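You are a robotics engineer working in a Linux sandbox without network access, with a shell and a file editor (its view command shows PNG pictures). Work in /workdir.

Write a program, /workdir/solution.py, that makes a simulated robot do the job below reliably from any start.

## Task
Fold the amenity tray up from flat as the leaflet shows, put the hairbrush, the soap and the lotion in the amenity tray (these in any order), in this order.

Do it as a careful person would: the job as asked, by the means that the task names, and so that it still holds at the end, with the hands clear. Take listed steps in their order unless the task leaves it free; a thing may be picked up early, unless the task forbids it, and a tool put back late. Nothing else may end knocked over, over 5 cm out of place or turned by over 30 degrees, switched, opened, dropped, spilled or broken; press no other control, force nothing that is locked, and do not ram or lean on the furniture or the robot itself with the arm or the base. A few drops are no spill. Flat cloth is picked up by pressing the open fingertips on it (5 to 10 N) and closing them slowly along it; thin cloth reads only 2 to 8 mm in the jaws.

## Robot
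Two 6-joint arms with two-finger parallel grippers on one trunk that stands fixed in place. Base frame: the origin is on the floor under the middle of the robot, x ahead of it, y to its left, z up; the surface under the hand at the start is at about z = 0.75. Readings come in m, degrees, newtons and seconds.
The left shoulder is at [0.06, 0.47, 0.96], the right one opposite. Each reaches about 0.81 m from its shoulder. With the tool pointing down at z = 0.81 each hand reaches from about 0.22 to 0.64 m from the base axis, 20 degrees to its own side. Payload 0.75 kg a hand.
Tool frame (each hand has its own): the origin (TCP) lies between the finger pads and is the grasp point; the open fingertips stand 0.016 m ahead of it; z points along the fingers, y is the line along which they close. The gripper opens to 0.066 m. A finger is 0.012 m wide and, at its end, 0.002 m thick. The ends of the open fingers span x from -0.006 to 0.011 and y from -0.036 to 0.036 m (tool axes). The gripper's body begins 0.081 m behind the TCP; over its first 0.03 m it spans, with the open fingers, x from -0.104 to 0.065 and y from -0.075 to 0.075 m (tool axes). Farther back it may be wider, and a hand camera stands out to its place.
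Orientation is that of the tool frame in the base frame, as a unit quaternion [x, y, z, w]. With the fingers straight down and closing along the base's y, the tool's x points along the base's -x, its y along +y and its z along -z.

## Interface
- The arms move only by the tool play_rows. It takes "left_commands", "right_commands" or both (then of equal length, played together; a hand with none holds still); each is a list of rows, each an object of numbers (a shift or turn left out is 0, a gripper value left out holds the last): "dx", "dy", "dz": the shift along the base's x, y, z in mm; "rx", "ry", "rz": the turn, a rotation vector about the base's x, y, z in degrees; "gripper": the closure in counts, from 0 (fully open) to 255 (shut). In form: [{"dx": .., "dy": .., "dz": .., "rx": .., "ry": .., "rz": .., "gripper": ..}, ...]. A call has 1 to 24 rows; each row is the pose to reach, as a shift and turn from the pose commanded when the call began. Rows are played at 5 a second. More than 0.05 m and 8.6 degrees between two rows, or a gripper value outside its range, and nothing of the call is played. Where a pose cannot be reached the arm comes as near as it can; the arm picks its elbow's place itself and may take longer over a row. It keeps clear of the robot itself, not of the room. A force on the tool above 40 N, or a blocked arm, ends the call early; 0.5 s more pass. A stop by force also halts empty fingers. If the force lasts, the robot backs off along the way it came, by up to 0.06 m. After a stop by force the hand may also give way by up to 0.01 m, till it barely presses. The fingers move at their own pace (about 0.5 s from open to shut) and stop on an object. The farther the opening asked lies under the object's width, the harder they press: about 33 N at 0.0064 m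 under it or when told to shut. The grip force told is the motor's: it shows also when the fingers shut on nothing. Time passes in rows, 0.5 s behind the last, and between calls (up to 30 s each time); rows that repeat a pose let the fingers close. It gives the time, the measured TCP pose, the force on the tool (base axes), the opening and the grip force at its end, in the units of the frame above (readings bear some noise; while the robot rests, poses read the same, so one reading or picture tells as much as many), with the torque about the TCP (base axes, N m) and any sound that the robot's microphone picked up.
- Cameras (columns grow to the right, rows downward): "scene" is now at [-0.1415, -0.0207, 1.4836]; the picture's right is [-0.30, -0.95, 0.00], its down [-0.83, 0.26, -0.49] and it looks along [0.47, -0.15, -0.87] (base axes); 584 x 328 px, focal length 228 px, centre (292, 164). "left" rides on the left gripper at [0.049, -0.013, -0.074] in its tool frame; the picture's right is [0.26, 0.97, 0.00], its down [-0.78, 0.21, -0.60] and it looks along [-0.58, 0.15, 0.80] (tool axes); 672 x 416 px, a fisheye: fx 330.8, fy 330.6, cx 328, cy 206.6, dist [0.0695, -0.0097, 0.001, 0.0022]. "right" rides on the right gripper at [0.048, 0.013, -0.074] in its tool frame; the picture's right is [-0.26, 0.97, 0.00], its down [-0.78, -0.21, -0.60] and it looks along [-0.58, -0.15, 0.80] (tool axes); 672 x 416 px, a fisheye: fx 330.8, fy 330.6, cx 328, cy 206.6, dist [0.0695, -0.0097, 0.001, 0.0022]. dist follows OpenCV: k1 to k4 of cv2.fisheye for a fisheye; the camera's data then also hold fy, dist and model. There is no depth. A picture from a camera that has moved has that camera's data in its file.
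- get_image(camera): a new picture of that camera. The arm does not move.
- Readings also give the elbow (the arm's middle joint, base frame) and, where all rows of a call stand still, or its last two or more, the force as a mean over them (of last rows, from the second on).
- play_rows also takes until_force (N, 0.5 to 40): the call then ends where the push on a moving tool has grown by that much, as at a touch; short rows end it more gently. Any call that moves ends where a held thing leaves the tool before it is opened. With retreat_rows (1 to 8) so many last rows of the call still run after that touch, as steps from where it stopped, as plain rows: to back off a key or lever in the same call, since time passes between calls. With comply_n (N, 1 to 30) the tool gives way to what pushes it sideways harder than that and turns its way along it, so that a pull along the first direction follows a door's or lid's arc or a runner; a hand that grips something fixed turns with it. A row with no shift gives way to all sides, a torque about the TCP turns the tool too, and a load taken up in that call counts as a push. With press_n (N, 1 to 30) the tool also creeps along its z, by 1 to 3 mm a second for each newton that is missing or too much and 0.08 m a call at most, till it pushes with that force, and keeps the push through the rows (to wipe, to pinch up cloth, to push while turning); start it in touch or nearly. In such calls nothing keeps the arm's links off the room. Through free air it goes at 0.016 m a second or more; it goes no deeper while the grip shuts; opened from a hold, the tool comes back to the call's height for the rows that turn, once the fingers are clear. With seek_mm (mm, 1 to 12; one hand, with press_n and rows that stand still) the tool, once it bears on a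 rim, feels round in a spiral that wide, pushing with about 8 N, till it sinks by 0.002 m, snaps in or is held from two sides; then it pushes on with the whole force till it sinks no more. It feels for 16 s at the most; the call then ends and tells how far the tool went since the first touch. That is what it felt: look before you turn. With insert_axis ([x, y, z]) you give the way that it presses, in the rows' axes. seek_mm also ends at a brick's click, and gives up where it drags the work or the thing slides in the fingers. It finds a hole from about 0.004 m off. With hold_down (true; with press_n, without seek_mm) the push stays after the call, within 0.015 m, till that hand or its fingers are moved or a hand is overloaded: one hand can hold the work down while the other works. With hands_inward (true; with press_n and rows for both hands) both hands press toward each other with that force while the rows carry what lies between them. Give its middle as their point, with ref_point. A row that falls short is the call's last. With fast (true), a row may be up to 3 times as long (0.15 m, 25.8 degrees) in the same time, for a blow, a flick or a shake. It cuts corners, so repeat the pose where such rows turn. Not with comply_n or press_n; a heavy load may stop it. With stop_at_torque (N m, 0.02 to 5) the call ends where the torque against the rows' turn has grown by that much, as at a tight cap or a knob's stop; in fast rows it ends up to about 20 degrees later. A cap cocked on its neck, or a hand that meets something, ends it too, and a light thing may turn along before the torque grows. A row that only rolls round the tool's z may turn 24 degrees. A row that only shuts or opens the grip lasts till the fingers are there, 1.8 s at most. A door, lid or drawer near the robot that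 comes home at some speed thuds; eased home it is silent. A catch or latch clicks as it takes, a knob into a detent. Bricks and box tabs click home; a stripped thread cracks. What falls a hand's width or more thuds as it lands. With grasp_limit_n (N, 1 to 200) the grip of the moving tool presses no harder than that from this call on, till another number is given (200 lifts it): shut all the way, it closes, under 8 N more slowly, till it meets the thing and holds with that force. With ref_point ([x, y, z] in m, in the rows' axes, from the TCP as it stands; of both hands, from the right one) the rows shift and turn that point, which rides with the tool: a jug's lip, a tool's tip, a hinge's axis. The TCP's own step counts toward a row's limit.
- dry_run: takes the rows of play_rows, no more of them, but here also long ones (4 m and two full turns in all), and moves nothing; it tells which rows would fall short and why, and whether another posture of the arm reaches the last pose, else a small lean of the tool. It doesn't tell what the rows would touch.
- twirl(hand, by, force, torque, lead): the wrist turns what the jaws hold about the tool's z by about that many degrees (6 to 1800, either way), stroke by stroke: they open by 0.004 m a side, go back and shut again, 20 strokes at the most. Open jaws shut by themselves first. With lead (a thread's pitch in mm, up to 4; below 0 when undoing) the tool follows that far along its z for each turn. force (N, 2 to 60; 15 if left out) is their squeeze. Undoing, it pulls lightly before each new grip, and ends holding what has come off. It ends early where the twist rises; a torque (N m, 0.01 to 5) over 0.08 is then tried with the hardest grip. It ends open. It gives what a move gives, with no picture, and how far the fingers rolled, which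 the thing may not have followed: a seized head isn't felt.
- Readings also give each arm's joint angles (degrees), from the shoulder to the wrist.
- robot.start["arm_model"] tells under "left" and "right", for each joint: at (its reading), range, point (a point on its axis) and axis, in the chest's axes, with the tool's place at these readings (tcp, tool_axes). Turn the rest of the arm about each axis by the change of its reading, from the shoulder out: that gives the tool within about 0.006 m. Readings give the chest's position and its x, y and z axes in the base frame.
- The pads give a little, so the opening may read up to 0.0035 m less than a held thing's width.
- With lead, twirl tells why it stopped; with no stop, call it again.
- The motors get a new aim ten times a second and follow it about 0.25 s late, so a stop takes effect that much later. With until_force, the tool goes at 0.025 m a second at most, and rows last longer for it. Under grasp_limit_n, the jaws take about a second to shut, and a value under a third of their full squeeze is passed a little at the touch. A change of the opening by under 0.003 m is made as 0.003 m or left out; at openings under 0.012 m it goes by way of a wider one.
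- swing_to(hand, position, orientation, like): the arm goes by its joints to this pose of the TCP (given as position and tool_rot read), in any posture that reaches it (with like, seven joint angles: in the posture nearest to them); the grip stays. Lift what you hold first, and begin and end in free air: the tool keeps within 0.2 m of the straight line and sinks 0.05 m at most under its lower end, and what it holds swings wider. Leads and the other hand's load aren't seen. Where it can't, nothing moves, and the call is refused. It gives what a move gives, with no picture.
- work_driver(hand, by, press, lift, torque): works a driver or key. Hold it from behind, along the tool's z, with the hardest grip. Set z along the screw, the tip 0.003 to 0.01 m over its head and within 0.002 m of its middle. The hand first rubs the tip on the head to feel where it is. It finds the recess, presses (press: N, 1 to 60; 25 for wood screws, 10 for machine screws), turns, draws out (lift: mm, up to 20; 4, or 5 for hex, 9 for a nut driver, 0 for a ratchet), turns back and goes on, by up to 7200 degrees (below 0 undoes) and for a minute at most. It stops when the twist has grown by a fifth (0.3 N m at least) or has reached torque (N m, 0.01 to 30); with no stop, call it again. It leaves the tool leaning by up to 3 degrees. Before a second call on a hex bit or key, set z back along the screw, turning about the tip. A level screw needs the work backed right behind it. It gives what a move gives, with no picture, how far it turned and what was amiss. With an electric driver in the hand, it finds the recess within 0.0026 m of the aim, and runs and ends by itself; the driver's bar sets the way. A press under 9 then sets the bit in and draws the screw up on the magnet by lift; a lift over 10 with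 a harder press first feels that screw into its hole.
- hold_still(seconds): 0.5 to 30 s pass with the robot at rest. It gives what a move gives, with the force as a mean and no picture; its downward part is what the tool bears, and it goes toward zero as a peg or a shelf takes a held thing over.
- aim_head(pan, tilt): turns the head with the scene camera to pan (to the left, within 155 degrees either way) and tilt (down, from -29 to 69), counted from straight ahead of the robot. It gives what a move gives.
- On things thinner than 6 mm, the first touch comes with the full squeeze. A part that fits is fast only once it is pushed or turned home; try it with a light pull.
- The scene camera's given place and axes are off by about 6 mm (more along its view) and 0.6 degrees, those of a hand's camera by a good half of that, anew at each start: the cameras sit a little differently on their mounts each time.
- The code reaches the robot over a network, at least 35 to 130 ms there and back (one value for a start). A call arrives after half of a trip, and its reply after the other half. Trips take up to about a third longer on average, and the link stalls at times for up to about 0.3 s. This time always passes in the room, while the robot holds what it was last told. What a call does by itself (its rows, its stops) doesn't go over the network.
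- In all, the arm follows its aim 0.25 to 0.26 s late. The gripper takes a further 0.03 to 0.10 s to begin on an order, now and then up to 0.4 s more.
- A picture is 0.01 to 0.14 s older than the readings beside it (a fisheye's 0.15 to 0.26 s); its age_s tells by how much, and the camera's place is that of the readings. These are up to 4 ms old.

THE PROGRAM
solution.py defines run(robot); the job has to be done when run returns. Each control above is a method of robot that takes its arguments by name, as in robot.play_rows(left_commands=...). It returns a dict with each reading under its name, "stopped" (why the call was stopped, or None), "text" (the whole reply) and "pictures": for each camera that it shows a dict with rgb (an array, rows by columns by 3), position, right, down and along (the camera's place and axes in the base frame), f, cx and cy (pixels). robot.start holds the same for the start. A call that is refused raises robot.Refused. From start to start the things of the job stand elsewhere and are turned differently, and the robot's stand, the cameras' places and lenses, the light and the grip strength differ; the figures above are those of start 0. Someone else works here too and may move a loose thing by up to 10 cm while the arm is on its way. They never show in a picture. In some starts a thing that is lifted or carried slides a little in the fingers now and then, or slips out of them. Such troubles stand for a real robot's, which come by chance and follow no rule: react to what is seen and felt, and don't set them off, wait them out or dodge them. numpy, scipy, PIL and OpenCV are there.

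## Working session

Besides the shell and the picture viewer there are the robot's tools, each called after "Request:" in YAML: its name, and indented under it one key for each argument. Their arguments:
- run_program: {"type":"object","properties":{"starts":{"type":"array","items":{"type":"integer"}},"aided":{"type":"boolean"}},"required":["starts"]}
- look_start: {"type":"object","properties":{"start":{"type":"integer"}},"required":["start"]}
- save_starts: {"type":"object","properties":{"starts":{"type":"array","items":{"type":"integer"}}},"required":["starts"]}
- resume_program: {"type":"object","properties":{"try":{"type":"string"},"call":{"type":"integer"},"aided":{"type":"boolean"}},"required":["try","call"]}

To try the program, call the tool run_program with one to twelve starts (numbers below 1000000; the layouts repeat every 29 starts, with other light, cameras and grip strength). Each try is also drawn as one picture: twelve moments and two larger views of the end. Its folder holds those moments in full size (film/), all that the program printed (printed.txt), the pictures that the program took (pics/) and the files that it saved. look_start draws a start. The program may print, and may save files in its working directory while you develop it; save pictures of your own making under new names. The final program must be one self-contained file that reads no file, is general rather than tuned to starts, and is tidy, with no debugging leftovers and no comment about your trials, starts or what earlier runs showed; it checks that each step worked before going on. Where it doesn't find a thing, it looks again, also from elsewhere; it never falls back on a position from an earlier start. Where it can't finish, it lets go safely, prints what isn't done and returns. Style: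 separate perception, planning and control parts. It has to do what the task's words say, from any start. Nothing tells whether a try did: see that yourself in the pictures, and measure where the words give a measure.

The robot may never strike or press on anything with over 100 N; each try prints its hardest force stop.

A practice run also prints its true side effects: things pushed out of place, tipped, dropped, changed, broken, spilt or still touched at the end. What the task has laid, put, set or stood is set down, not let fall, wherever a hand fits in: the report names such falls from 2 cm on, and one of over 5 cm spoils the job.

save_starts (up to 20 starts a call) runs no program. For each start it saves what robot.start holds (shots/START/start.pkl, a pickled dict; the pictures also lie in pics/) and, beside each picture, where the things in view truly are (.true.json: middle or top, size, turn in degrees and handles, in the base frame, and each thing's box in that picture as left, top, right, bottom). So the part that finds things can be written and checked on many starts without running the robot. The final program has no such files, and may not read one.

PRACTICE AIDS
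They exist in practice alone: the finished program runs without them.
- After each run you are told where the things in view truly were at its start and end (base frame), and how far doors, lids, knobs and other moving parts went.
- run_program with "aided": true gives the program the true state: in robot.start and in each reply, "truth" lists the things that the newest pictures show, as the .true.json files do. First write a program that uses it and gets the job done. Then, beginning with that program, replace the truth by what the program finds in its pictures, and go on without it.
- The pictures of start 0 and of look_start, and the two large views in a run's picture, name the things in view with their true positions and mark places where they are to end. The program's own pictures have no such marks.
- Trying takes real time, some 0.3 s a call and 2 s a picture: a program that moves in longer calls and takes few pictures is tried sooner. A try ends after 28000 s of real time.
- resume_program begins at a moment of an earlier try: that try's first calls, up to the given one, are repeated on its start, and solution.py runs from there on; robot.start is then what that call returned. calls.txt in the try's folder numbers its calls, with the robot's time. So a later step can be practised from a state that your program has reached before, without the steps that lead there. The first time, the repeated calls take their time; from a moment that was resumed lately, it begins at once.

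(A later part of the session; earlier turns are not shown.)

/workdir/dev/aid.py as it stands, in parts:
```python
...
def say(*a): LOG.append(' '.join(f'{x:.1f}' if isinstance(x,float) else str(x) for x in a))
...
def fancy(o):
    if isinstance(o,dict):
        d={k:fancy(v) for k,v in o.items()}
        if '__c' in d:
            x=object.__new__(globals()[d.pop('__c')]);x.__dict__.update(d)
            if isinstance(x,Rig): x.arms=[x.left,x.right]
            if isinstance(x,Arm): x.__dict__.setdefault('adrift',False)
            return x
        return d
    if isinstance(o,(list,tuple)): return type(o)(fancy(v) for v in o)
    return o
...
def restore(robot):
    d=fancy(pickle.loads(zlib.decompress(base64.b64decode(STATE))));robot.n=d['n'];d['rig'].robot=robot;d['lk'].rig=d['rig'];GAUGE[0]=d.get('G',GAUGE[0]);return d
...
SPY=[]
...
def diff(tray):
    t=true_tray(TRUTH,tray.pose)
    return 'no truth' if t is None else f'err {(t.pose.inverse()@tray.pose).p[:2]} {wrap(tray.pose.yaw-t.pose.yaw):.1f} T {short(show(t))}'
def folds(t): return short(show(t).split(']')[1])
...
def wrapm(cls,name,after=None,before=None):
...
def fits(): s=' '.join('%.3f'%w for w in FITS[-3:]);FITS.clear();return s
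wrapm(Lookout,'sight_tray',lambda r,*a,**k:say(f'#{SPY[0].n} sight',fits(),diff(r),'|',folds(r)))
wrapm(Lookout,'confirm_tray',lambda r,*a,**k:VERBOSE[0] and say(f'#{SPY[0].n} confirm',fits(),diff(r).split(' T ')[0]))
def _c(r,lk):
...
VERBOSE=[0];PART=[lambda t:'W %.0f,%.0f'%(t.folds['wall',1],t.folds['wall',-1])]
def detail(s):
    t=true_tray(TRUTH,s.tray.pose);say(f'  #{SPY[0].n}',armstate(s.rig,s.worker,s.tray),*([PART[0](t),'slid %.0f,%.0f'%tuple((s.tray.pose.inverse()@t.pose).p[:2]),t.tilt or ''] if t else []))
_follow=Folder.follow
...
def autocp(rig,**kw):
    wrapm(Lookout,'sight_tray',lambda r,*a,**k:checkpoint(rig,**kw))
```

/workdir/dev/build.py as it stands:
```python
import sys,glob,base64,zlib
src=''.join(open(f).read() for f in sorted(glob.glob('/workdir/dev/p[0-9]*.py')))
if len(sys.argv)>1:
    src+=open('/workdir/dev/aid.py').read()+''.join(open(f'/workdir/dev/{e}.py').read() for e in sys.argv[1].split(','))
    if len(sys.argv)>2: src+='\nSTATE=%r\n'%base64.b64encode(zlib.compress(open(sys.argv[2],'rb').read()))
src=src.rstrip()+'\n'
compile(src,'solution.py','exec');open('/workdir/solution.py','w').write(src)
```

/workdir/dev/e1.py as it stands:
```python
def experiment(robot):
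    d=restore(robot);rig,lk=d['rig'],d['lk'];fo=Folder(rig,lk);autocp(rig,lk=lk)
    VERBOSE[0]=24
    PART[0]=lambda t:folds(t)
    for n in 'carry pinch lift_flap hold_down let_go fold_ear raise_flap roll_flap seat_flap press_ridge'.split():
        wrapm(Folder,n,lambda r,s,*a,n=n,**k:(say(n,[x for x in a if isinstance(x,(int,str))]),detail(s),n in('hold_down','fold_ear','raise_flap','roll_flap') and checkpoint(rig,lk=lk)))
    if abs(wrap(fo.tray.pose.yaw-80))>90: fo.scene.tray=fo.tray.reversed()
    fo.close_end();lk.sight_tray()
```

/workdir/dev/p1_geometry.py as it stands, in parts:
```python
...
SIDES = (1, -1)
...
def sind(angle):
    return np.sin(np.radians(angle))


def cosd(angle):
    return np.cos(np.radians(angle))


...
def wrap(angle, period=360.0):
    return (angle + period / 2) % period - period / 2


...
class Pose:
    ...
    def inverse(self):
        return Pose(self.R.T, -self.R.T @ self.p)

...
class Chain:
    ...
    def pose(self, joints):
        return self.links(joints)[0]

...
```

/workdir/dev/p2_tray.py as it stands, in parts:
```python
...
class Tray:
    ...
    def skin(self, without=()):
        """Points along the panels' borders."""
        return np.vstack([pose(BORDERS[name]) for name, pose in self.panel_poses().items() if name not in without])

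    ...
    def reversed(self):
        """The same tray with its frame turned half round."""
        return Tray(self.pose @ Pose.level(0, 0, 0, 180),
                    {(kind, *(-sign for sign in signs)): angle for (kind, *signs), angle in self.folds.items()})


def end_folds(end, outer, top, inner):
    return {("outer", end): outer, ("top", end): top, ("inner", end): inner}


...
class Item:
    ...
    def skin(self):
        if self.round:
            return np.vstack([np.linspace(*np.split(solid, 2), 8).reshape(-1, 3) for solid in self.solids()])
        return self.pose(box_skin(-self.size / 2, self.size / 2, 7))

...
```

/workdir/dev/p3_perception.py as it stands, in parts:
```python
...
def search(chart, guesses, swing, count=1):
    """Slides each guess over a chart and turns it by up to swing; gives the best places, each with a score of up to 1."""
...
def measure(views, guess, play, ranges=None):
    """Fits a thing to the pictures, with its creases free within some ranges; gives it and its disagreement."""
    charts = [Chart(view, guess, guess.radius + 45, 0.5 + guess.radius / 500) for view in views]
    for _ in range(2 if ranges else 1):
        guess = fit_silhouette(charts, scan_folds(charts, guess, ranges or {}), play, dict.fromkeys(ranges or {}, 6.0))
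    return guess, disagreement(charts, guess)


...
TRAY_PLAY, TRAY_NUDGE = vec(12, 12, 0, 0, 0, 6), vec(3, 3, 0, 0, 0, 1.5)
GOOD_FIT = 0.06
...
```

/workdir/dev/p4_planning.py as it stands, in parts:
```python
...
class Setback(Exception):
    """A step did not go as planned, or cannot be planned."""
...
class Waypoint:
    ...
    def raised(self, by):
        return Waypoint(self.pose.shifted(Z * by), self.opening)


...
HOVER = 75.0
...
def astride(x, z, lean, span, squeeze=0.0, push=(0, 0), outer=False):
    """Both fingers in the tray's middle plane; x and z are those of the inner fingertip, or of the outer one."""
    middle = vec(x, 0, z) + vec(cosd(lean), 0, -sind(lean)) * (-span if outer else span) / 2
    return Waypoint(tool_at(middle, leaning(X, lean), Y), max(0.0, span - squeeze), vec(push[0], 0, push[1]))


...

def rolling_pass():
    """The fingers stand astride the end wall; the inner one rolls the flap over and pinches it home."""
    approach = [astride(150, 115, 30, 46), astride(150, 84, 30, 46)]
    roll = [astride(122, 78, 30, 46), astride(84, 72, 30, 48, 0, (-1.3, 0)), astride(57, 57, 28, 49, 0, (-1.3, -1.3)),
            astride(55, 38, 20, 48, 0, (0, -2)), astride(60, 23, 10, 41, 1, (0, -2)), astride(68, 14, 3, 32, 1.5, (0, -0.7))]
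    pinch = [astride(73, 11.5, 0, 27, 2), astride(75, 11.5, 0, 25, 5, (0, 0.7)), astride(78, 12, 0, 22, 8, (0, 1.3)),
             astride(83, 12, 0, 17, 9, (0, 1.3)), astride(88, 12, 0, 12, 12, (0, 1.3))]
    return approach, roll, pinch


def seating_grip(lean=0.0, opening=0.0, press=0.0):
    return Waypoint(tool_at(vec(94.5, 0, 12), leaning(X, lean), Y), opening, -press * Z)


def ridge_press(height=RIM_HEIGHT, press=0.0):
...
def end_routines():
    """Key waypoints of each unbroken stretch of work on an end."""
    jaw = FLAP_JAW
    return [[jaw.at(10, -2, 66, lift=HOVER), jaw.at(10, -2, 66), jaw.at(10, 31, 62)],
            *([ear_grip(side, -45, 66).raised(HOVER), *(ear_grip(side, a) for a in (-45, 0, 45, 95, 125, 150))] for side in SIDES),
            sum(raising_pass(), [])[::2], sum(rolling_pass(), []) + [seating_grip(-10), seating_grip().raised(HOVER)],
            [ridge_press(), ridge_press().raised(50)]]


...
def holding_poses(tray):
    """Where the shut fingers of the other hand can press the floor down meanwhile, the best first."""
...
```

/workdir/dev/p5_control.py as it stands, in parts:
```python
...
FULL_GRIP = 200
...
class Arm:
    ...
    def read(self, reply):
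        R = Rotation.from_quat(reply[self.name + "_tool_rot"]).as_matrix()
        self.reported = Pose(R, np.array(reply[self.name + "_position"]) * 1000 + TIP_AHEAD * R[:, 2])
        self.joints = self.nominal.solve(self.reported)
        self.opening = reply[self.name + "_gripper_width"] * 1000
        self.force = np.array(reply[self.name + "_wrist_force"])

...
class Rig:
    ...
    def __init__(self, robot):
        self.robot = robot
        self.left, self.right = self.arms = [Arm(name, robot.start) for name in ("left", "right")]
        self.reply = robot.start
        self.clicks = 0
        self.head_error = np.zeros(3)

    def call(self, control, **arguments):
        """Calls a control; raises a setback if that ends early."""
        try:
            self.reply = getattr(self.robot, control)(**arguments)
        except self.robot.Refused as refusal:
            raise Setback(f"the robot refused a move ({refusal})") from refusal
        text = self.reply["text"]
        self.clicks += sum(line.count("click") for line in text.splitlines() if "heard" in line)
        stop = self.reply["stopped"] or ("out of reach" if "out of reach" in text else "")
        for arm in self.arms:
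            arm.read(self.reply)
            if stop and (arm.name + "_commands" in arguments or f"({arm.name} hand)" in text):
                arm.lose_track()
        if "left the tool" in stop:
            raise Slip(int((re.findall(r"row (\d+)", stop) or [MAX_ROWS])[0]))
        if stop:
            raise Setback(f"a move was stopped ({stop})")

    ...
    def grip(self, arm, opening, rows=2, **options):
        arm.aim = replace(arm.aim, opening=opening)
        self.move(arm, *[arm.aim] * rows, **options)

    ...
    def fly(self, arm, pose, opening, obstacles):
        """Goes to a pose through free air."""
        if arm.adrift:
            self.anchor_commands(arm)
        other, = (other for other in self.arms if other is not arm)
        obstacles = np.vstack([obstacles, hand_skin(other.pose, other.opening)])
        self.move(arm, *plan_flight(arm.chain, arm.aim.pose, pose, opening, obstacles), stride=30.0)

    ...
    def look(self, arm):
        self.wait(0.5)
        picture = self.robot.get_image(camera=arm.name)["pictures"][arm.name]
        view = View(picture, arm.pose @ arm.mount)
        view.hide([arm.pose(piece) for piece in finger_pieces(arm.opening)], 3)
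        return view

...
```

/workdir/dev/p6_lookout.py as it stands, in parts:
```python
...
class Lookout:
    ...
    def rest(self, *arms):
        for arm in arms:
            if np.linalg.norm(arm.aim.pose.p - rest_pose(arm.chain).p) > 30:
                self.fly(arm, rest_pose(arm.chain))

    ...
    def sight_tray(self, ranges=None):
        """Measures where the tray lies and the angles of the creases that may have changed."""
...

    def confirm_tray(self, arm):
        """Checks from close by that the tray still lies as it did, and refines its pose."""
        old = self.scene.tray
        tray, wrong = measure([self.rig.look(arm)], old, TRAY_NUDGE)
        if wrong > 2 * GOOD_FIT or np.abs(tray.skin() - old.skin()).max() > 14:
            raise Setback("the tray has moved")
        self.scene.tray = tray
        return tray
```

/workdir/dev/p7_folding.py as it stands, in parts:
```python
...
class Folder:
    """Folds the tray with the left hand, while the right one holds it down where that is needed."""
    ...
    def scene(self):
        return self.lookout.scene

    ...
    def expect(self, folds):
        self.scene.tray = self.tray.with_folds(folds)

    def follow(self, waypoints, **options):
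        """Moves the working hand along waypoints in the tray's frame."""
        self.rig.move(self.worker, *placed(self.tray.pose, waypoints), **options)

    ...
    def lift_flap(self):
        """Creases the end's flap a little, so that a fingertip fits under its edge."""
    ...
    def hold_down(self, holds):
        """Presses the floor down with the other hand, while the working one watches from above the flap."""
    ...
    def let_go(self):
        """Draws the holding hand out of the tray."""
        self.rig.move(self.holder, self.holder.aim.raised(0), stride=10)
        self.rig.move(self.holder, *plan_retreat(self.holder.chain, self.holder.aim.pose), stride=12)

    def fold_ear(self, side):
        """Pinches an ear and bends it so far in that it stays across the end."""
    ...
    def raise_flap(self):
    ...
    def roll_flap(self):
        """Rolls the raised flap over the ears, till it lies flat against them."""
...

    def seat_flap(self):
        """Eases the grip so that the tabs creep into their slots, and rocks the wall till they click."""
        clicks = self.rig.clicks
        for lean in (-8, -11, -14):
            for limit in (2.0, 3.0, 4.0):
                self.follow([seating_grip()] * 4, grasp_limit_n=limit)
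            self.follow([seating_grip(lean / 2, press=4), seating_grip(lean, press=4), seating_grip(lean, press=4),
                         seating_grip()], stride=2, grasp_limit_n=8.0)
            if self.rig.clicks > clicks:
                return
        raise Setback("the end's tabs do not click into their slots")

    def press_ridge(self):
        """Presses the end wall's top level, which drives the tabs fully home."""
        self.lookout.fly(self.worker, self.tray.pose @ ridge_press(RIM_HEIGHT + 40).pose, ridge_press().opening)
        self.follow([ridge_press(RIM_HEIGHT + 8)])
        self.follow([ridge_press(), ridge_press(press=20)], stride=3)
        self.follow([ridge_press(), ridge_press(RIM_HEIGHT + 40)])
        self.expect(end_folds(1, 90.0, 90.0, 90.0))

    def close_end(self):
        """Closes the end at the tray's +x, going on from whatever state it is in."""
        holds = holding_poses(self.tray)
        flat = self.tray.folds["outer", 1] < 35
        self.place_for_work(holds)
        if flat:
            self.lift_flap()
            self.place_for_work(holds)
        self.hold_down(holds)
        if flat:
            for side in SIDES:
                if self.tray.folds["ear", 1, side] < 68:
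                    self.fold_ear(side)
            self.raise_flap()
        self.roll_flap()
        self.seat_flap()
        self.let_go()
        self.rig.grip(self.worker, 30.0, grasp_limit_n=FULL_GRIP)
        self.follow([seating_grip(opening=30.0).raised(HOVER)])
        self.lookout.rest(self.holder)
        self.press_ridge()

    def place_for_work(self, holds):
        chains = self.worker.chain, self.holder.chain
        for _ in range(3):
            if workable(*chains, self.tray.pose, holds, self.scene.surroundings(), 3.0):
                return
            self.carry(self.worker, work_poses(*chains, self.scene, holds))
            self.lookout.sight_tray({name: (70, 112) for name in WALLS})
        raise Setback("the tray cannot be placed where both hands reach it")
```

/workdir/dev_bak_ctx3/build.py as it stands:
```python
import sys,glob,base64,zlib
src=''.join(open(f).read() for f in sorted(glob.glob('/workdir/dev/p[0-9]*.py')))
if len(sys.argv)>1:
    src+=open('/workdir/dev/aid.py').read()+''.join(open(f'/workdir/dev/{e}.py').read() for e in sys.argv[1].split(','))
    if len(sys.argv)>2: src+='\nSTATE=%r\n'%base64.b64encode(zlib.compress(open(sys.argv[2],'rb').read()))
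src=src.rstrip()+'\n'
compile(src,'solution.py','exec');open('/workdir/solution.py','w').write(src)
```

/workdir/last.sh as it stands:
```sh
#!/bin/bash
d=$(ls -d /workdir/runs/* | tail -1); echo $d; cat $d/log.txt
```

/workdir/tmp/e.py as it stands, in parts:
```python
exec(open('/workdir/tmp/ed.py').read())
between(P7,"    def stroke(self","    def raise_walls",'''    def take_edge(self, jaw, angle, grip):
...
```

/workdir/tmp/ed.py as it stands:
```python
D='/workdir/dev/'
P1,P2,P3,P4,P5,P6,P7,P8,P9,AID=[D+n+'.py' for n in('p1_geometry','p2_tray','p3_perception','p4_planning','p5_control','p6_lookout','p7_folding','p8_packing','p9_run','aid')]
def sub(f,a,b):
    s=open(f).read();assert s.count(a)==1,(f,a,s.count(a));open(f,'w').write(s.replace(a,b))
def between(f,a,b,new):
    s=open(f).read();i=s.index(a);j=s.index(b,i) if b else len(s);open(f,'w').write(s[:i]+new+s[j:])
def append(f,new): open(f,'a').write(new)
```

```bash
cd /workdir; cat > tmp/a.py <<'E'
exec(open('/workdir/tmp/ed.py').read())
between(P6,"    def confirm_tray(",None,'''    def confirm_tray(self, arm):
        """Checks from close by that the tray still lies where it did, or very nearly."""
        old = self.scene.tray
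        tray, wrong = measure([self.rig.look(arm)], old, TRAY_NUDGE)
        shift = np.abs(tray.skin() - old.skin()).max()
        if wrong > 2 * GOOD_FIT or shift > 14:
            raise Setback("the tray has moved")
        if shift > 5:
            self.scene.tray = tray


''')
sub(P7,"self.expect(end_folds(1, 90.0, 90.0, 90.0))","self.expect({**end_folds(1, 90.0, 90.0, 90.0), **{(\"ear\", 1, side): 90.0 for side in SIDES}})")
sub(AID,"say(f'#{SPY[0].n} confirm',fits(),diff(r).split(' T ')[0])","say(f'#{SPY[0].n} confirm',fits(),diff(a[0].scene.tray).split(' T ')[0])")
sub(D+'e1.py',"if abs(wrap(fo.tray.pose.yaw-80))>90: fo.scene.tray=fo.tray.reversed()","fo.expect({('ear',1,s):90. for s in SIDES});fo.scene.tray=fo.tray.reversed()")
E
python3 tmp/a.py; python3 dev/build.py e1 runs/071_start0/cp412.pkl
```

```text
(no output)
```

Request:
resume_program:
  try: "071_start0"
  call: 412
  aided: true

```text
start 0: the program ran to its end; ended at 1082 s after 75 calls; force stops 0; side effects: amenity is still touched; amenity right side is still touched; amenity right inner is still touched; picture: runs/072_start0/film.png
truly, at the start (base frame, m): amenity tray middle [0.47, 0.234, 0.751], turned -136.0 degrees; hairbrush middle [0.452, -0.265, 0.768], turned 112.0 degrees; amenity tray inside top [0.473, 0.231, 0.753], turned -136.0 degrees; soap middle [0.39, -0.333, 0.769], turned 112.0 degrees; lotion middle [0.357, -0.25, 0.795], turned 112.0 degrees; amenity tray right front ear middle [0.327, 0.208, 0.751], turned to 0.0 degrees (shut 90.0, open 0.0); amenity tray right outer wall middle [0.382, 0.148, 0.751], turned to 0.0 degrees (shut 90.0, open 0.0); amenity tray right wall top middle [0.363, 0.129, 0.751], turned to -0.0 degrees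 (shut 90.0, open 0.0); amenity tray right inner wall middle [0.344, 0.111, 0.751], turned to -0.0 degrees (shut 90.0, open 0.0); amenity tray front wall middle [0.412, 0.293, 0.751], turned to -0.0 degrees (shut 90.0, open 0.0); amenity tray right back ear middle [0.441, 0.091, 0.751], turned to -0.0 degrees (shut 90.0, open 0.0); amenity tray back wall middle [0.528, 0.174, 0.751], turned to -0.0 degrees (shut 90.0, open 0.0); toiletries board middle [0.408, -0.283, 0.754], turned 112.0 degrees; amenity tray left front ear middle [0.499, 0.377, 0.751], turned to -0.0 degrees (shut 90.0, open 0.0); amenity tray left outer wall middle [0.558, 0.319, 0.751], turned to 0.0 degrees (shut 90.0, open 0.0); folding leaflet middle [0.635, -0.217, 0.883], turned -89.0 degrees
truly, at the end (base frame, m): amenity tray middle [0.386, 0.122, 0.751], turned 79.0 degrees; hairbrush middle [0.452, -0.265, 0.768], turned 112.0 degrees; amenity tray inside top [0.382, 0.123, 0.753], turned 79.0 degrees; soap middle [0.39, -0.333, 0.769], turned 112.0 degrees; lotion middle [0.357, -0.25, 0.795], turned 112.0 degrees; amenity tray right inner wall middle [0.402, 0.205, 0.777], turned to 65.4 degrees (shut 90.0, open 0.0); amenity tray right outer wall middle [0.405, 0.219, 0.776], turned to 88.7 degrees (shut 90.0, open 0.0); amenity tray right wall top middle [0.404, 0.216, 0.799], turned to 94.5 degrees (shut 90.0, open 0.0); amenity tray right front ear middle [0.437, 0.209, 0.775], turned to 89.4 degrees (shut 90.0, open 0.0); amenity tray right back ear middle [0.371, 0.222, 0.775], turned to 89.4 degrees (shut 90.0, open 0.0); amenity tray left inner wall middle [0.368, 0.033, 0.776], turned to 89.1 degrees (shut 90.0, open 0.0); amenity tray back wall middle [0.327, 0.134, 0.776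], turned to 88.0 degrees (shut 90.0, open 0.0); amenity tray left wall top middle [0.367, 0.029, 0.8], turned to 90.0 degrees (shut 90.0, open 0.0); amenity tray front wall middle [0.444, 0.111, 0.776], turned to 88.6 degrees (shut 90.0, open 0.0); left desk drawer middle [0.466, 0.285, 0.628], slid to 0.0 (shut 0.0, open 0.36); toiletries board middle [0.408, -0.283, 0.754], turned 112.0 degrees
truly, parts that move: amenity tray right front ear turns from 90 (shut) to 0 (open) degrees: 0 at the start, -26.9 to 145.2 on the way, 89.4 at the end; amenity tray right outer wall turns from 90 (shut) to 0 (open) degrees: 0 at the start, -0.1 to 90.5 on the way, 88.7 at the end; amenity tray right wall top turns from 90 (shut) to 0 (open) degrees: -0 at the start, -0 to 99.8 on the way, 94.5 at the end; amenity tray right inner wall turns from 90 (shut) to 0 (open) degrees: -0 at the start, -0 to 65.4 on the way, 65.4 at the end; amenity tray front wall turns from 90 (shut) to 0 (open) degrees: -0 at the start, -0 to 90.3 on the way, 88.6 at the end; amenity tray right back ear turns from 90 (shut) to 0 (open) degrees: -0 at the start, -6.5 to 139 on the way, 89.4 at the end; amenity tray back wall turns from 90 (shut) to 0 (open) degrees: -0 at the start, -0 to 89.9 on the way, 88 at the end; amenity tray left front ear turns from 90 (shut) to 0 (open) degrees: -0 at the start, -25 to 137.9 on the way, 89.5 at the end
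```

```bash
cd /workdir; ./last.sh | cut -c1-150 | sed -E 's/ -\(e [^)]*\)//' | head -100
```

```text
/workdir/runs/072_start0
#415 confirm 0.000 err [ 0.7 -0.5] 0.2
pinch ['a long wall']
  #417 tip -1,60,27 e -1,1,1 F 1,-1,7 w 2.0/0 G 33  W 89,88 +(e -5,nan o 0,0,-0) slid -1,1 
carry []
  #421 tip -3,56,101 e -0,-0,0 F 0,-0,-2 w 33.7/34 G 0  W 90,88 +(e -5,nan o 0,0,-0) slid 1,-0 
#428 sight 0.001 err [-0.8 -0.8] 0.4 T [393.5 129.0 79.5] W 90,88 +(e -5,-25 o 0,0,nan) |  W 90,90 +(e -6,-28 o 0,0,0) -(e 90,90
#431 confirm 0.000 err [-0.9 -0.9] 0.5
  #433 tip 170,-1,2 e 2,-1,0 F 1,1,18 w 62.4/63 G 0  W 90,88 +(e -5,-25 o -0,0,-0) slid 0,-0 
  #434 tip 170,-2,2 e 2,-2,-0 F 3,4,36 w 62.4/63 G 0  W 90,88 +(e -5,-25 o -0,0,-0) slid 0,-0 
  #435 tip 169,-2,2 e 1,-2,0 F 2,2,27 w 60.1/48 G 7  W 90,88 +(e -5,-25 o -0,0,-0) slid 0,-0 
  #436 tip 165,-2,18 e 1,-2,0 F 2,4,25 w 54.7/44 G 7  W 90,88 +(e -5,-25 o -0,14,28) slid 0,-0 
#439 stroke at [146.3   0. ] 0.0 from 0.0 to 37.8
#445 sight 0.000 err [-0.8 -0.7] 0.3 T [394.0 126.1 79.4] W 90,88 +(e -5,-25 o -0,0,nan) |  W 90,90 +(e -6,-28 o 0,0,9) -(e 90,9
lift_flap []
  #445 tip -34,73,124 e 0,2,-0 F 4,3,0 w 65.9/66 G 0  W 90,88 +(e -5,-25 o -0,0,nan) slid 1,1 
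#450 confirm 0.000 err [-0.9 -0.6] 0.3
hold_down []
  #452 tip 127,59,98 e 1,0,-0 F -1,-1,-1 w 65.9/66 G 0  W 90,88 +(e -5,nan o 0,0,8) slid 1,1 
#455 confirm 0.000 err [-0.9 -0.6] 0.3
pinch ['an ear']
  #457 tip 128,64,23 e 2,1,-1 F -1,-1,4 w 1.8/0 G 34  W 89,88 +(e -6,nan o 0,0,8) slid 1,1 
  #458 tip 77,35,23 e -1,1,-1 F -2,-2,-6 w 1.8/0 G 33  W 89,88 +(e 124,nan o 0,0,8) slid 1,2 
  #459 tip 71,41,24 e 2,-1,0 F 0,0,1 w 2.5/0 G 33  W 86,88 +(e 139,nan o 0,0,8) slid 1,2 
fold_ear [1]
  #463 tip 91,29,98 e -1,1,-2 F 0,1,-2 w 24.8/25 G 0  W 88,88 +(e 83,-25 o 0,0,nan) slid 1,1 
#467 confirm 0.017 err [-0.5 -1.3] 0.7
pinch ['an ear']
  #469 tip 121,-73,22 e -2,1,-1 F -1,-2,3 w 2.0/0 G 33  W 88,88 +(e nan,-27 o 0,0,8) slid 1,1 
  #470 tip 89,-29,23 e 0,0,-1 F 2,3,0 w 1.8/0 G 33  W 88,89 +(e 83,103 o 0,0,nan) slid 1,2 
  #471 tip 71,-41,23 e 1,1,-1 F 6,6,2 w 1.8/0 G 33  W 88,88 +(e 83,145 o 0,0,nan) slid 1,2 
fold_ear [-1]
  #475 tip 92,-28,100 e -1,0,1 F -0,0,-1 w 24.8/25 G 0  W 88,89 +(e 83,87 o 0,0,nan) slid 1,2 
  #479 tip 84,-2,83 e 3,-2,-1 F 1,0,-2 w 50.0/50 G 1  W 88,nan +(e 89,89 o 83,5,13) slid 1,2 
  #480 tip 61,-2,62 e 3,-2,1 F 1,-1,7 w 49.6/50 G 0  W 88,nan +(e 90,90 o 90,95,18) slid 1,2 
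raise_flap []
  #482 tip 181,-0,126 e -0,-0,0 F -0,-0,-2 w 49.8/50 G 0  W 88,89 +(e 85,nan o 52,57,10) slid 1,2 
  #486 tip 89,-2,16 e -5,-2,4 F -2,-2,1 w 21.1/0 G 27  W 88,nan +(e 89,89 o 89,96,64) slid 1,1 
#487 !! pinch the fingers did not close on the three layers of the end wall
#487 !! roll_flap the fingers did not close on the three layers of the end wall
Traceback (most recent call last):
  File "solution.py", line 1989, in run
    try: experiment(spy)
         ~~~~~~~~~~^^^^^
  File "solution.py", line 2050, in experiment
    fo.close_end();lk.sight_tray()
    ~~~~~~~~~~~~^^
  File "solution.py", line 1900, in close_end
    self.roll_flap()
    ~~~~~~~~~~~~~~^^
  File "solution.py", line 2007, in g
    try: r=f(*a,**k)
           ~^^^^^^^^
  File "solution.py", line 1863, in roll_flap
    self.pinch(self.worker, "the three layers of the end wall", 7.0, 11.5)
    ~~~~~~~~~~^^^^^^^^^^^^^^^^^^^^^^^^^^^^^^^^^^^^^^^^^^^^^^^^^^^^^^^^^^^^
  File "solution.py", line 2007, in g
    try: r=f(*a,**k)
           ~^^^^^^^^
  File "solution.py", line 1806, in pinch
    raise Setback(f"the fingers did not close on {what}")
<run_path>.Setback: the fingers did not close on the three layers of the end wall

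calls 487 real 280.8
```

```bash
cd /workdir; cat > dev/e1.py <<'E'
def experiment(robot):
    d=restore(robot);rig,lk=d['rig'],d['lk'];fo=Folder(rig,lk)
    VERBOSE[0]=1
    PART[0]=lambda t:'o %.0f,%.0f,%.0f'%(t.folds['outer',1],t.folds['top',1],t.folds['inner',1])
    approach, roll, pinch = rolling_pass()
    lk.fly(fo.worker, fo.tray.pose @ approach[0].pose, approach[0].opening);_follow(fo,approach)
    for w in roll+pinch: _follow(fo,[w],stride=6);detail(fo)
    rig.grip(fo.worker,0);detail(fo)
    for lean in (3,6,9,12):
        w=fo.worker.opening;_follow(fo,[astride(99.8-w/2+w/2*(1-cosd(lean))-w/2,14+w*sind(lean),lean,w,w)],stride=3);detail(fo)
E
python3 dev/build.py e1 runs/072_start0/cp482.pkl
```

```text
(no output)
```

Request:
resume_program:
  try: "072_start0"
  call: 482
  aided: true

```text
start 0: the program ran to its end; ended at 1093 s after 18 calls; force stops 0; side effects: amenity is still touched; amenity right side is still touched; amenity right inner is still touched; picture: runs/073_start0/film.png
truly, at the start (base frame, m): amenity tray middle [0.47, 0.234, 0.751], turned -136.0 degrees; hairbrush middle [0.452, -0.265, 0.768], turned 112.0 degrees; amenity tray inside top [0.473, 0.231, 0.753], turned -136.0 degrees; soap middle [0.39, -0.333, 0.769], turned 112.0 degrees; lotion middle [0.357, -0.25, 0.795], turned 112.0 degrees; amenity tray right front ear middle [0.327, 0.208, 0.751], turned to 0.0 degrees (shut 90.0, open 0.0); amenity tray right outer wall middle [0.382, 0.148, 0.751], turned to 0.0 degrees (shut 90.0, open 0.0); amenity tray right wall top middle [0.363, 0.129, 0.751], turned to -0.0 degrees (shut 90.0, open 0.0); amenity tray right inner wall middle [0.344, 0.111, 0.751], turned to -0.0 degrees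 (shut 90.0, open 0.0); amenity tray front wall middle [0.412, 0.293, 0.751], turned to -0.0 degrees (shut 90.0, open 0.0); amenity tray right back ear middle [0.441, 0.091, 0.751], turned to -0.0 degrees (shut 90.0, open 0.0); amenity tray back wall middle [0.528, 0.174, 0.751], turned to -0.0 degrees (shut 90.0, open 0.0); toiletries board middle [0.408, -0.283, 0.754], turned 112.0 degrees; amenity tray left front ear middle [0.499, 0.377, 0.751], turned to -0.0 degrees (shut 90.0, open 0.0); amenity tray left outer wall middle [0.558, 0.319, 0.751], turned to 0.0 degrees (shut 90.0, open 0.0); folding leaflet middle [0.635, -0.217, 0.883], turned -89.0 degrees
truly, at the end (base frame, m): amenity tray middle [0.385, 0.123, 0.751], turned 79.0 degrees; amenity tray inside top [0.381, 0.123, 0.753], turned 79.0 degrees; lotion middle [0.357, -0.25, 0.795], turned 112.0 degrees; amenity tray right outer wall middle [0.403, 0.219, 0.776], turned to 90.1 degrees (shut 90.0, open 0.0); amenity tray right inner wall middle [0.402, 0.212, 0.779], turned to 116.8 degrees (shut 90.0, open 0.0); amenity tray right wall top middle [0.403, 0.216, 0.801], turned to 59.6 degrees (shut 90.0, open 0.0); amenity tray right front ear middle [0.436, 0.21, 0.775], turned to 89.6 degrees (shut 90.0, open 0.0); amenity tray right back ear middle [0.369, 0.222, 0.775], turned to 89.6 degrees (shut 90.0, open 0.0); amenity tray left inner wall middle [0.368, 0.033, 0.776], turned to 89.1 degrees (shut 90.0, open 0.0); amenity tray back wall middle [0.326, 0.134, 0.776], turned to 88.1 degrees (shut 90.0, open 0.0); amenity tray left outer wall middle [0.367, 0.026, 0.776], turned to 89.4 degrees (shut 90.0, open 0.0); amenity tray left wall top middle [0.368, 0.029, 0.8], turned to 90.0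 degrees (shut 90.0, open 0.0); amenity tray left front ear middle [0.401, 0.023, 0.775], turned to 89.5 degrees (shut 90.0, open 0.0); amenity tray front wall middle [0.444, 0.112, 0.776], turned to 88.6 degrees (shut 90.0, open 0.0); left desk drawer middle [0.466, 0.285, 0.628], slid to 0.0 (shut 0.0, open 0.36); toiletries board middle [0.408, -0.283, 0.754], turned 112.0 degrees
truly, parts that move: amenity tray right front ear turns from 90 (shut) to 0 (open) degrees: 0 at the start, -26.9 to 145.2 on the way, 89.6 at the end; amenity tray right outer wall turns from 90 (shut) to 0 (open) degrees: 0 at the start, -0.1 to 90.5 on the way, 90.1 at the end; amenity tray right wall top turns from 90 (shut) to 0 (open) degrees: -0 at the start, -0 to 99 on the way, 59.6 at the end; amenity tray right inner wall turns from 90 (shut) to 0 (open) degrees: -0 at the start, -0 to 116.8 on the way, 116.8 at the end; amenity tray front wall turns from 90 (shut) to 0 (open) degrees: -0 at the start, -0 to 89.2 on the way, 88.6 at the end; amenity tray right back ear turns from 90 (shut) to 0 (open) degrees: -0 at the start, -6.5 to 139 on the way, 89.6 at the end; amenity tray back wall turns from 90 (shut) to 0 (open) degrees: -0 at the start, -0 to 89.9 on the way, 88.1 at the end; amenity tray left front ear turns from 90 (shut) to 0 (open) degrees: -0 at the start, -0 to 89.5 on the way, 89.5 at the end
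```

```bash
cd /workdir; ./last.sh | cut -c1-150 | head -60; sed -n 1,200p tmp/sim3.py | cut -c1-260
```

```text
/workdir/runs/073_start0
  #485 tip 143,-1,65 e 1,-1,-1 F 1,4,1 w 45.8/46 G 0 o 51,57,10 slid 1,2 
  #486 tip 105,-0,60 e 1,-0,-0 F 1,3,1 w 48.9/48 G 0 o 71,64,10 slid 1,2 
  #487 tip 80,0,44 e 2,0,-2 F 2,3,2 w 48.9/49 G 0 o 88,76,12 slid 1,2 
  #488 tip 79,-0,29 e 2,-0,-1 F 1,4,2 w 48.9/48 G 0 o 90,94,16 slid 1,2 
  #489 tip 82,-2,20 e 1,-2,0 F 3,3,5 w 38.6/40 G 1 o 88,99,35 slid 1,2 
  #490 tip 86,-3,15 e 2,-3,2 F 1,2,3 w 29.3/30 G 1 o 88,99,52 slid 1,2 
  #491 tip 88,-3,13 e 2,-3,2 F 2,3,5 w 23.9/25 G 2 o 89,99,59 slid 1,2 
  #492 tip 89,-3,13 e 1,-3,2 F -2,-3,-3 w 22.5/20 G 15 o 89,95,64 slid 1,2 
  #493 tip 91,-3,14 e 2,-3,2 F 1,-1,-1 w 17.9/14 G 18 o 90,79,87 slid 1,2 
  #494 tip 95,-3,14 e 3,-3,2 F -1,-5,0 w 8.3/8 G 29 o 90,71,110 slid 0,1 
  #495 tip 95,-3,14 e 1,-3,2 F -1,-4,-2 w 8.3/0 G 29 o 90,71,110 slid 0,1 
  #496 tip 95,-3,14 e 1,-3,2 F 0,-2,-4 w 8.3/0 G 29 o 90,71,110 slid 0,1 
  #497 tip 95,-2,14 e -1,-2,0 F -3,-6,-4 w 8.4/0 G 30 o 90,68,112 slid 0,2 
  #498 tip 95,-2,15 e -1,-2,0 F -2,-6,-3 w 8.8/0 G 31 o 90,66,114 slid 0,2 
  #499 tip 94,-2,15 e -1,-2,0 F -4,-7,-3 w 9.9/0 G 33 o 90,64,115 slid 1,2 
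  #500 tip 94,-2,15 e -1,-2,0 F -3,-6,-4 w 11.8/0 G 33 o 90,60,117 slid 1,2 
calls 500 real 38.2
exec(open('/workdir/tmp/sim.py').read().replace("""        for c in CREASES:""","""        if k==('inner',1): s+='<geom name="tab" type="box" pos="0.2012 0 0.0015" size="0.0016 0.03 0.0012" contype="4" conaffinity="0" mass="1e-5" friction="0.5"/>'
        if k=='floor': s+='<geom type="box" pos="0.06 0 0.0015" size="0.029 0.05 0.0015" contype="0" conaffinity="4" friction="0.5"/>'
        for c in CREASES:"""))
MODELS={}
def simulate(path,init=(88,88,84,84,0,0,30),mu=0.65,k0=8.5,err=(0,0),speed=100,kp=1200,soft=0.72,ktop=1.0,tab=1):
    """path rows: (xB,zB,psi,w)"""
    if mu not in MODELS: MODELS[mu]=build(mu,0.5)
    m=MODELS[mu];m.actuator_gainprm[:2,0]=kp;m.actuator_biasprm[:2,1]=-kp;m.dof_damping[[m.joint(k).dofadr[0] for k in 'xz']]=70;m.geom('tab').contype[:]=4*tab
    d=mujoco.MjData(m);J=[m.joint(nm(k)).qposadr[0] for k in KEYS];G=[m.joint(k).qposadr[0] for k in 'xzrAB']
    k=np.array((190,190,42,42,118,113*ktop,112))*k0/113/1000;rest=np.array(init,float);wear=np.clip(rest/26,0,1);d.qpos[J]=np.radians(rest)
    def q(r): x,z,psi,w=r;return vec((x+err[0]+w/2*cosd(psi))/1000,(z+err[1]-w/2*sind(psi))/1000,np.radians(psi),w/2000,w/2000)
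    d.qpos[G]=q(path[0]);out=[]
    for a,b in zip(path,path[1:]):
        qa,qb=q(a),q(b);n=int(max(150,np.abs((qb-qa)*(1,1,.05,2,2)).max()*1e6/speed));fm=0
        for s in range(0,n+40,2):
            d.ctrl[:]=qa+(qb-qa)*min(1,s/n);th=np.degrees(d.qpos[J])
            rest=np.minimum(np.maximum(rest,np.minimum(0.58*th-8,0.51*th)),np.maximum(th,0));wear=np.maximum(wear,np.minimum(rest/26,1));d.qfrc_applied[J]=-k*(1-soft*wear)*(th-rest);mujoco.mj_step(m,d,2)
            fm=max(fm,abs(kp*(d.ctrl[0]-d.qpos[G[0]])))
        out.append((th.copy(),d.qpos[G].copy(),fm))
    return out
def brief(o): return ' '.join('%.0f/%.0f/%.0f'%tuple(th[4:]) for th,_,_ in o[2:])+' F%.0f'%max(f for *_,f in o[2:])
def scen(seed):
    r=np.random.default_rng(seed)
    return dict(init=(88,88,84,84,0,0,r.uniform(20,32)),mu=float(r.choice([.55,.65,.8])),k0=r.uniform(6.5,11),err=r.uniform(-2.5,2.5,2)+(0,.7),kp=r.uniform(900,1900),soft=r.uniform(.68,.76),ktop=r.uniform(.95,1.1),tab=int(r.integers(2)))
```

```bash
cd /workdir; cat > tmp/a.py <<'E'
exec(open('/workdir/tmp/ed.py').read())
between(P4,"def rolling_pass():","def seating_grip",'''def rolling_pass():
    """The fingers stand astride the end wall; the inner one rolls the flap over and pinches it home.

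    The hand leans more and more while it pinches, which draws the flap up and its tabs off the floor.
    """
    approach = [astride(150, 115, 30, 46), astride(150, 84, 30, 46)]
    roll = [astride(122, 78, 30, 46), astride(84, 72, 30, 48, 0, (-1.3, 0)), astride(57, 57, 28, 49, 0, (-1.3, -1.3)),
            astride(55, 38, 20, 48, 0, (0, -2)), astride(60, 23, 10, 41, 1, (0, -2)), astride(68, 13, 1, 32, 1.5, (0, -0.7))]
    pinch = [astride(100, 12, lean, span, squeeze, outer=True)
             for lean, span, squeeze in ((-4, 27, 2), (-3, 25, 5), (1, 22, 8), (5, 18, 10), (8, 14, 14))]
    return approach, roll, pinch


''')
sub(P7,'''        self.pinch(self.worker, "the three layers''','''        if self.worker.opening > 13:
            self.follow([seating_grip(14)], stride=2)
        self.follow([seating_grip()], stride=3)
        self.pinch(self.worker, "the three layers''')
sub(P4,"[seating_grip(-10), seating_grip().raised(HOVER)]","[seating_grip(-12), seating_grip().raised(HOVER)]")
open(D+'e1.py','w').write('''def experiment(robot):
    d=restore(robot);rig,lk=d['rig'],d['lk'];fo=Folder(rig,lk);autocp(rig,lk=lk)
    VERBOSE[0]=24
    PART[0]=lambda t:'o %.0f,%.0f,%.0f'%(t.folds['outer',1],t.folds['top',1],t.folds['inner',1])
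    for n in 'carry pinch lift_flap hold_down let_go fold_ear raise_flap roll_flap seat_flap press_ridge'.split():
        wrapm(Folder,n,lambda r,s,*a,n=n,**k:(say(n,[x for x in a if isinstance(x,(int,str))]),detail(s)))
    wrapm(Folder,'follow',lambda r,s,*a,**k:detail(s))
    say('holder',(fo.tray.pose.inverse()@fo.holder.aim.pose).p,(fo.tray.pose.inverse()@fo.holder.aim.pose).R[:,2]*100)
    self=fo
    self.roll_flap()
    self.seat_flap()
    self.let_go()
    self.rig.grip(self.worker, 30.0, grasp_limit_n=FULL_GRIP)
    self.follow([seating_grip(opening=30.0).raised(HOVER)])
    self.lookout.rest(self.holder)
    self.press_ridge();lk.sight_tray()
''')
E
python3 tmp/a.py; python3 dev/build.py e1 runs/072_start0/cp482.pkl
```

```text
(no output)
```

Request:
resume_program:
  try: "072_start0"
  call: 482
  aided: true

```text
start 0: the program ran to its end; ended at 1106 s after 18 calls; force stops 0; side effects: amenity is still touched; amenity right side is still touched; amenity right inner is still touched; picture: runs/074_start0/film.png
truly, at the start (base frame, m): amenity tray middle [0.47, 0.234, 0.751], turned -136.0 degrees; hairbrush middle [0.452, -0.265, 0.768], turned 112.0 degrees; amenity tray inside top [0.473, 0.231, 0.753], turned -136.0 degrees; soap middle [0.39, -0.333, 0.769], turned 112.0 degrees; lotion middle [0.357, -0.25, 0.795], turned 112.0 degrees; amenity tray right front ear middle [0.327, 0.208, 0.751], turned to 0.0 degrees (shut 90.0, open 0.0); amenity tray right outer wall middle [0.382, 0.148, 0.751], turned to 0.0 degrees (shut 90.0, open 0.0); amenity tray right wall top middle [0.363, 0.129, 0.751], turned to -0.0 degrees (shut 90.0, open 0.0); amenity tray right inner wall middle [0.344, 0.111, 0.751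], turned to -0.0 degrees (shut 90.0, open 0.0); amenity tray front wall middle [0.412, 0.293, 0.751], turned to -0.0 degrees (shut 90.0, open 0.0); amenity tray right back ear middle [0.441, 0.091, 0.751], turned to -0.0 degrees (shut 90.0, open 0.0); amenity tray back wall middle [0.528, 0.174, 0.751], turned to -0.0 degrees (shut 90.0, open 0.0); toiletries board middle [0.408, -0.283, 0.754], turned 112.0 degrees; amenity tray left front ear middle [0.499, 0.377, 0.751], turned to -0.0 degrees (shut 90.0, open 0.0); amenity tray left outer wall middle [0.558, 0.319, 0.751], turned to 0.0 degrees (shut 90.0, open 0.0); folding leaflet middle [0.635, -0.217, 0.883], turned -89.0 degrees
truly, at the end (base frame, m): amenity tray middle [0.385, 0.123, 0.751], turned 79.0 degrees; hairbrush middle [0.452, -0.265, 0.768], turned 112.0 degrees; amenity tray inside top [0.381, 0.123, 0.753], turned 79.0 degrees; soap middle [0.39, -0.333, 0.769], turned 112.0 degrees; lotion middle [0.357, -0.25, 0.795], turned 112.0 degrees; amenity tray right inner wall middle [0.402, 0.213, 0.777], turned to 100.3 degrees (shut 90.0, open 0.0); amenity tray right outer wall middle [0.403, 0.219, 0.776], turned to 89.6 degrees (shut 90.0, open 0.0); amenity tray right wall top middle [0.403, 0.216, 0.8], turned to 80.1 degrees (shut 90.0, open 0.0); amenity tray right front ear middle [0.436, 0.21, 0.775], turned to 89.5 degrees (shut 90.0, open 0.0); amenity tray right back ear middle [0.37, 0.222, 0.775], turned to 89.5 degrees (shut 90.0, open 0.0); amenity tray back wall middle [0.327, 0.134, 0.776], turned to 89.4 degrees (shut 90.0, open 0.0); amenity tray left inner wall middle [0.368, 0.033, 0.776], turned to 89.1 degrees (shut 90.0, open 0.0); amenity tray left back ear middle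 [0.335, 0.035, 0.775], turned to 89.5 degrees (shut 90.0, open 0.0); amenity tray left outer wall middle [0.367, 0.026, 0.776], turned to 89.4 degrees (shut 90.0, open 0.0); amenity tray left wall top middle [0.368, 0.029, 0.8], turned to 90.0 degrees (shut 90.0, open 0.0); amenity tray left front ear middle [0.4, 0.023, 0.775], turned to 89.5 degrees (shut 90.0, open 0.0)
truly, parts that move: amenity tray right front ear turns from 90 (shut) to 0 (open) degrees: 0 at the start, 0 to 89.5 on the way, 89.5 at the end; amenity tray right outer wall turns from 90 (shut) to 0 (open) degrees: 0 at the start, 0 to 90.4 on the way, 89.6 at the end; amenity tray right wall top turns from 90 (shut) to 0 (open) degrees: -0 at the start, -0 to 99.7 on the way, 80.1 at the end; amenity tray right inner wall turns from 90 (shut) to 0 (open) degrees: -0 at the start, -0 to 110.3 on the way, 100.3 at the end; amenity tray front wall turns from 90 (shut) to 0 (open) degrees: -0 at the start, -0 to 89.4 on the way, 89.4 at the end; amenity tray right back ear turns from 90 (shut) to 0 (open) degrees: -0 at the start, -0 to 89.8 on the way, 89.5 at the end; amenity tray back wall turns from 90 (shut) to 0 (open) degrees: -0 at the start, -0 to 89.4 on the way, 89.4 at the end; amenity tray left front ear turns from 90 (shut) to 0 (open) degrees: -0 at the start, -0 to 89.5 on the way, 89.5 at the end
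```

```bash
cd /workdir; ./last.sh | cut -c1-150 | head -60
```

```text
/workdir/runs/074_start0
holder [-37.1  22.9   2.3] [ 32.1 -11.7 -94. ]
  #484 tip 170,-1,73 e 0,-1,1 F 0,-1,2 w 45.8/46 G 0 o 51,57,10 slid 1,2 
  #486 tip 94,-3,17 e 1,-3,4 F -1,-3,4 w 9.7/0 G 28 o 90,70,110 slid 0,1 
  #487 heard: click, click >> 
  #487 tip 95,-3,16 e 0,-3,4 F 4,5,9 w 8.3/0 G 30 o 90,80,100 slid 0,1 
pinch ['the three layers of the end wall']
  #488 tip 95,-3,16 e 0,-3,4 F 3,6,8 w 8.3/0 G 31 o 90,80,100 slid 0,1 
roll_flap []
  #488 tip 95,-3,16 e 0,-3,4 F 3,6,8 w 8.3/0 G 31 o 90,80,100 slid 0,1 
  #489 tip 95,-3,15 e 1,-3,3 F 3,1,4 w 9.2/0 G 3 o 90,80,100 slid 0,1 
  #490 tip 95,-3,15 e 1,-3,3 F 2,2,5 w 9.2/0 G 4 o 90,80,100 slid 0,1 
  #491 tip 95,-3,15 e 1,-3,3 F 3,1,5 w 9.2/0 G 3 o 90,80,100 slid 0,1 
  #492 tip 95,-3,14 e 1,-3,2 F -1,-3,1 w 9.1/0 G 6 o 90,80,100 slid 0,1 
  #493 tip 95,-3,14 e 1,-3,2 F -2,-4,-3 w 9.2/0 G 4 o 90,80,100 slid 0,1 
  #494 tip 95,-3,14 e 1,-3,2 F -1,-3,-3 w 9.2/0 G 4 o 90,80,100 slid 0,1 
  #495 tip 95,-3,14 e 1,-3,2 F -2,-3,-3 w 9.2/0 G 3 o 90,80,100 slid 0,1 
  #496 tip 95,-2,12 e 1,-2,0 F -1,-5,-2 w 9.1/0 G 6 o 90,80,100 slid 0,2 
  #497 tip 95,-2,12 e 1,-2,0 F -1,-4,-1 w 9.2/0 G 4 o 90,80,100 slid 0,2 
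  #498 tip 95,-2,12 e 1,-2,0 F -1,-4,-3 w 9.2/0 G 4 o 90,80,100 slid 0,2 
  #499 tip 95,-2,12 e 1,-2,0 F -2,-4,-2 w 9.2/0 G 4 o 90,80,100 slid 0,2 
  #500 tip 96,-1,11 e 1,-1,-1 F -1,-5,-4 w 9.1/0 G 6 o 90,80,100 slid 1,2 
#500 !! seat_flap the end's tabs do not click into their slots
Traceback (most recent call last):
  File "solution.py", line 1995, in run
    try: experiment(spy)
         ~~~~~~~~~~^^^^^
  File "solution.py", line 2059, in experiment
    self.seat_flap()
    ~~~~~~~~~~~~~~^^
  File "solution.py", line 2013, in g
    try: r=f(*a,**k)
           ~^^^^^^^^
  File "solution.py", line 1882, in seat_flap
    raise Setback("the end's tabs do not click into their slots")
<run_path>.Setback: the end's tabs do not click into their slots

calls 500 real 63.0
```

```bash
cd /workdir; cat > tmp/a.py <<'E'
exec(open('/workdir/tmp/ed.py').read())
sub(P5,"        self.clicks = 0\n","        self.heard_click = False\n")
sub(P5,'''self.clicks += sum(line.count("click") for line in text.splitlines() if "heard" in line)''','''self.heard_click |= bool(re.search("heard.*click", text))''')
between(P7,"    def seat_flap","    def press_ridge",'''    def seat_flap(self):
        """Draws the flap down by rocking the pinched wall, at need with an eased grip, till the tabs click home."""
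        for lean, grip in ((-5, FULL_GRIP), (-8, 8.0), (-11, 8.0), (-12, 16.0)):
            if self.rig.heard_click:
                break
            for limit in (2.0, 3.0, 4.0) if grip < FULL_GRIP else ():
                self.follow([seating_grip()] * 4, grasp_limit_n=limit)
            self.follow([seating_grip(lean / 2, press=4), *[seating_grip(lean, press=4)] * 2, seating_grip()],
                        stride=2, grasp_limit_n=grip)
        if not self.rig.heard_click:
            raise Setback("the end's tabs do not click into their slots")

''')
between(P7,"    def close_end","    def place_for_work",'''    def roll_end(self):
        """Folds the end at the tray's +x until its tabs click, going on from whatever state it is in."""
        holds = holding_poses(self.tray)
        flat = self.tray.folds["outer", 1] < 35
        self.place_for_work(holds)
        if flat:
            self.lift_flap()
            self.place_for_work(holds)
        self.hold_down(holds)
        if flat:
            for side in SIDES:
                if self.tray.folds["ear", 1, side] < 68:
                    self.fold_ear(side)
            self.raise_flap()
        self.roll_flap()
        self.seat_flap()
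        self.let_go()
        self.rig.grip(self.worker, 30.0, grasp_limit_n=FULL_GRIP)
        self.follow([seating_grip(opening=30.0).raised(HOVER)])
        self.lookout.rest(self.holder)

    def close_end(self):
        if not self.rig.heard_click:
            self.roll_end()
        self.press_ridge()

''')
sub(AID,"            if isinstance(x,Arm):","            if isinstance(x,Rig): x.__dict__.setdefault('heard_click',False)\n            if isinstance(x,Arm):")
E
python3 tmp/a.py; python3 dev/build.py e1 runs/072_start0/cp482.pkl
```

```text
(no output)
```

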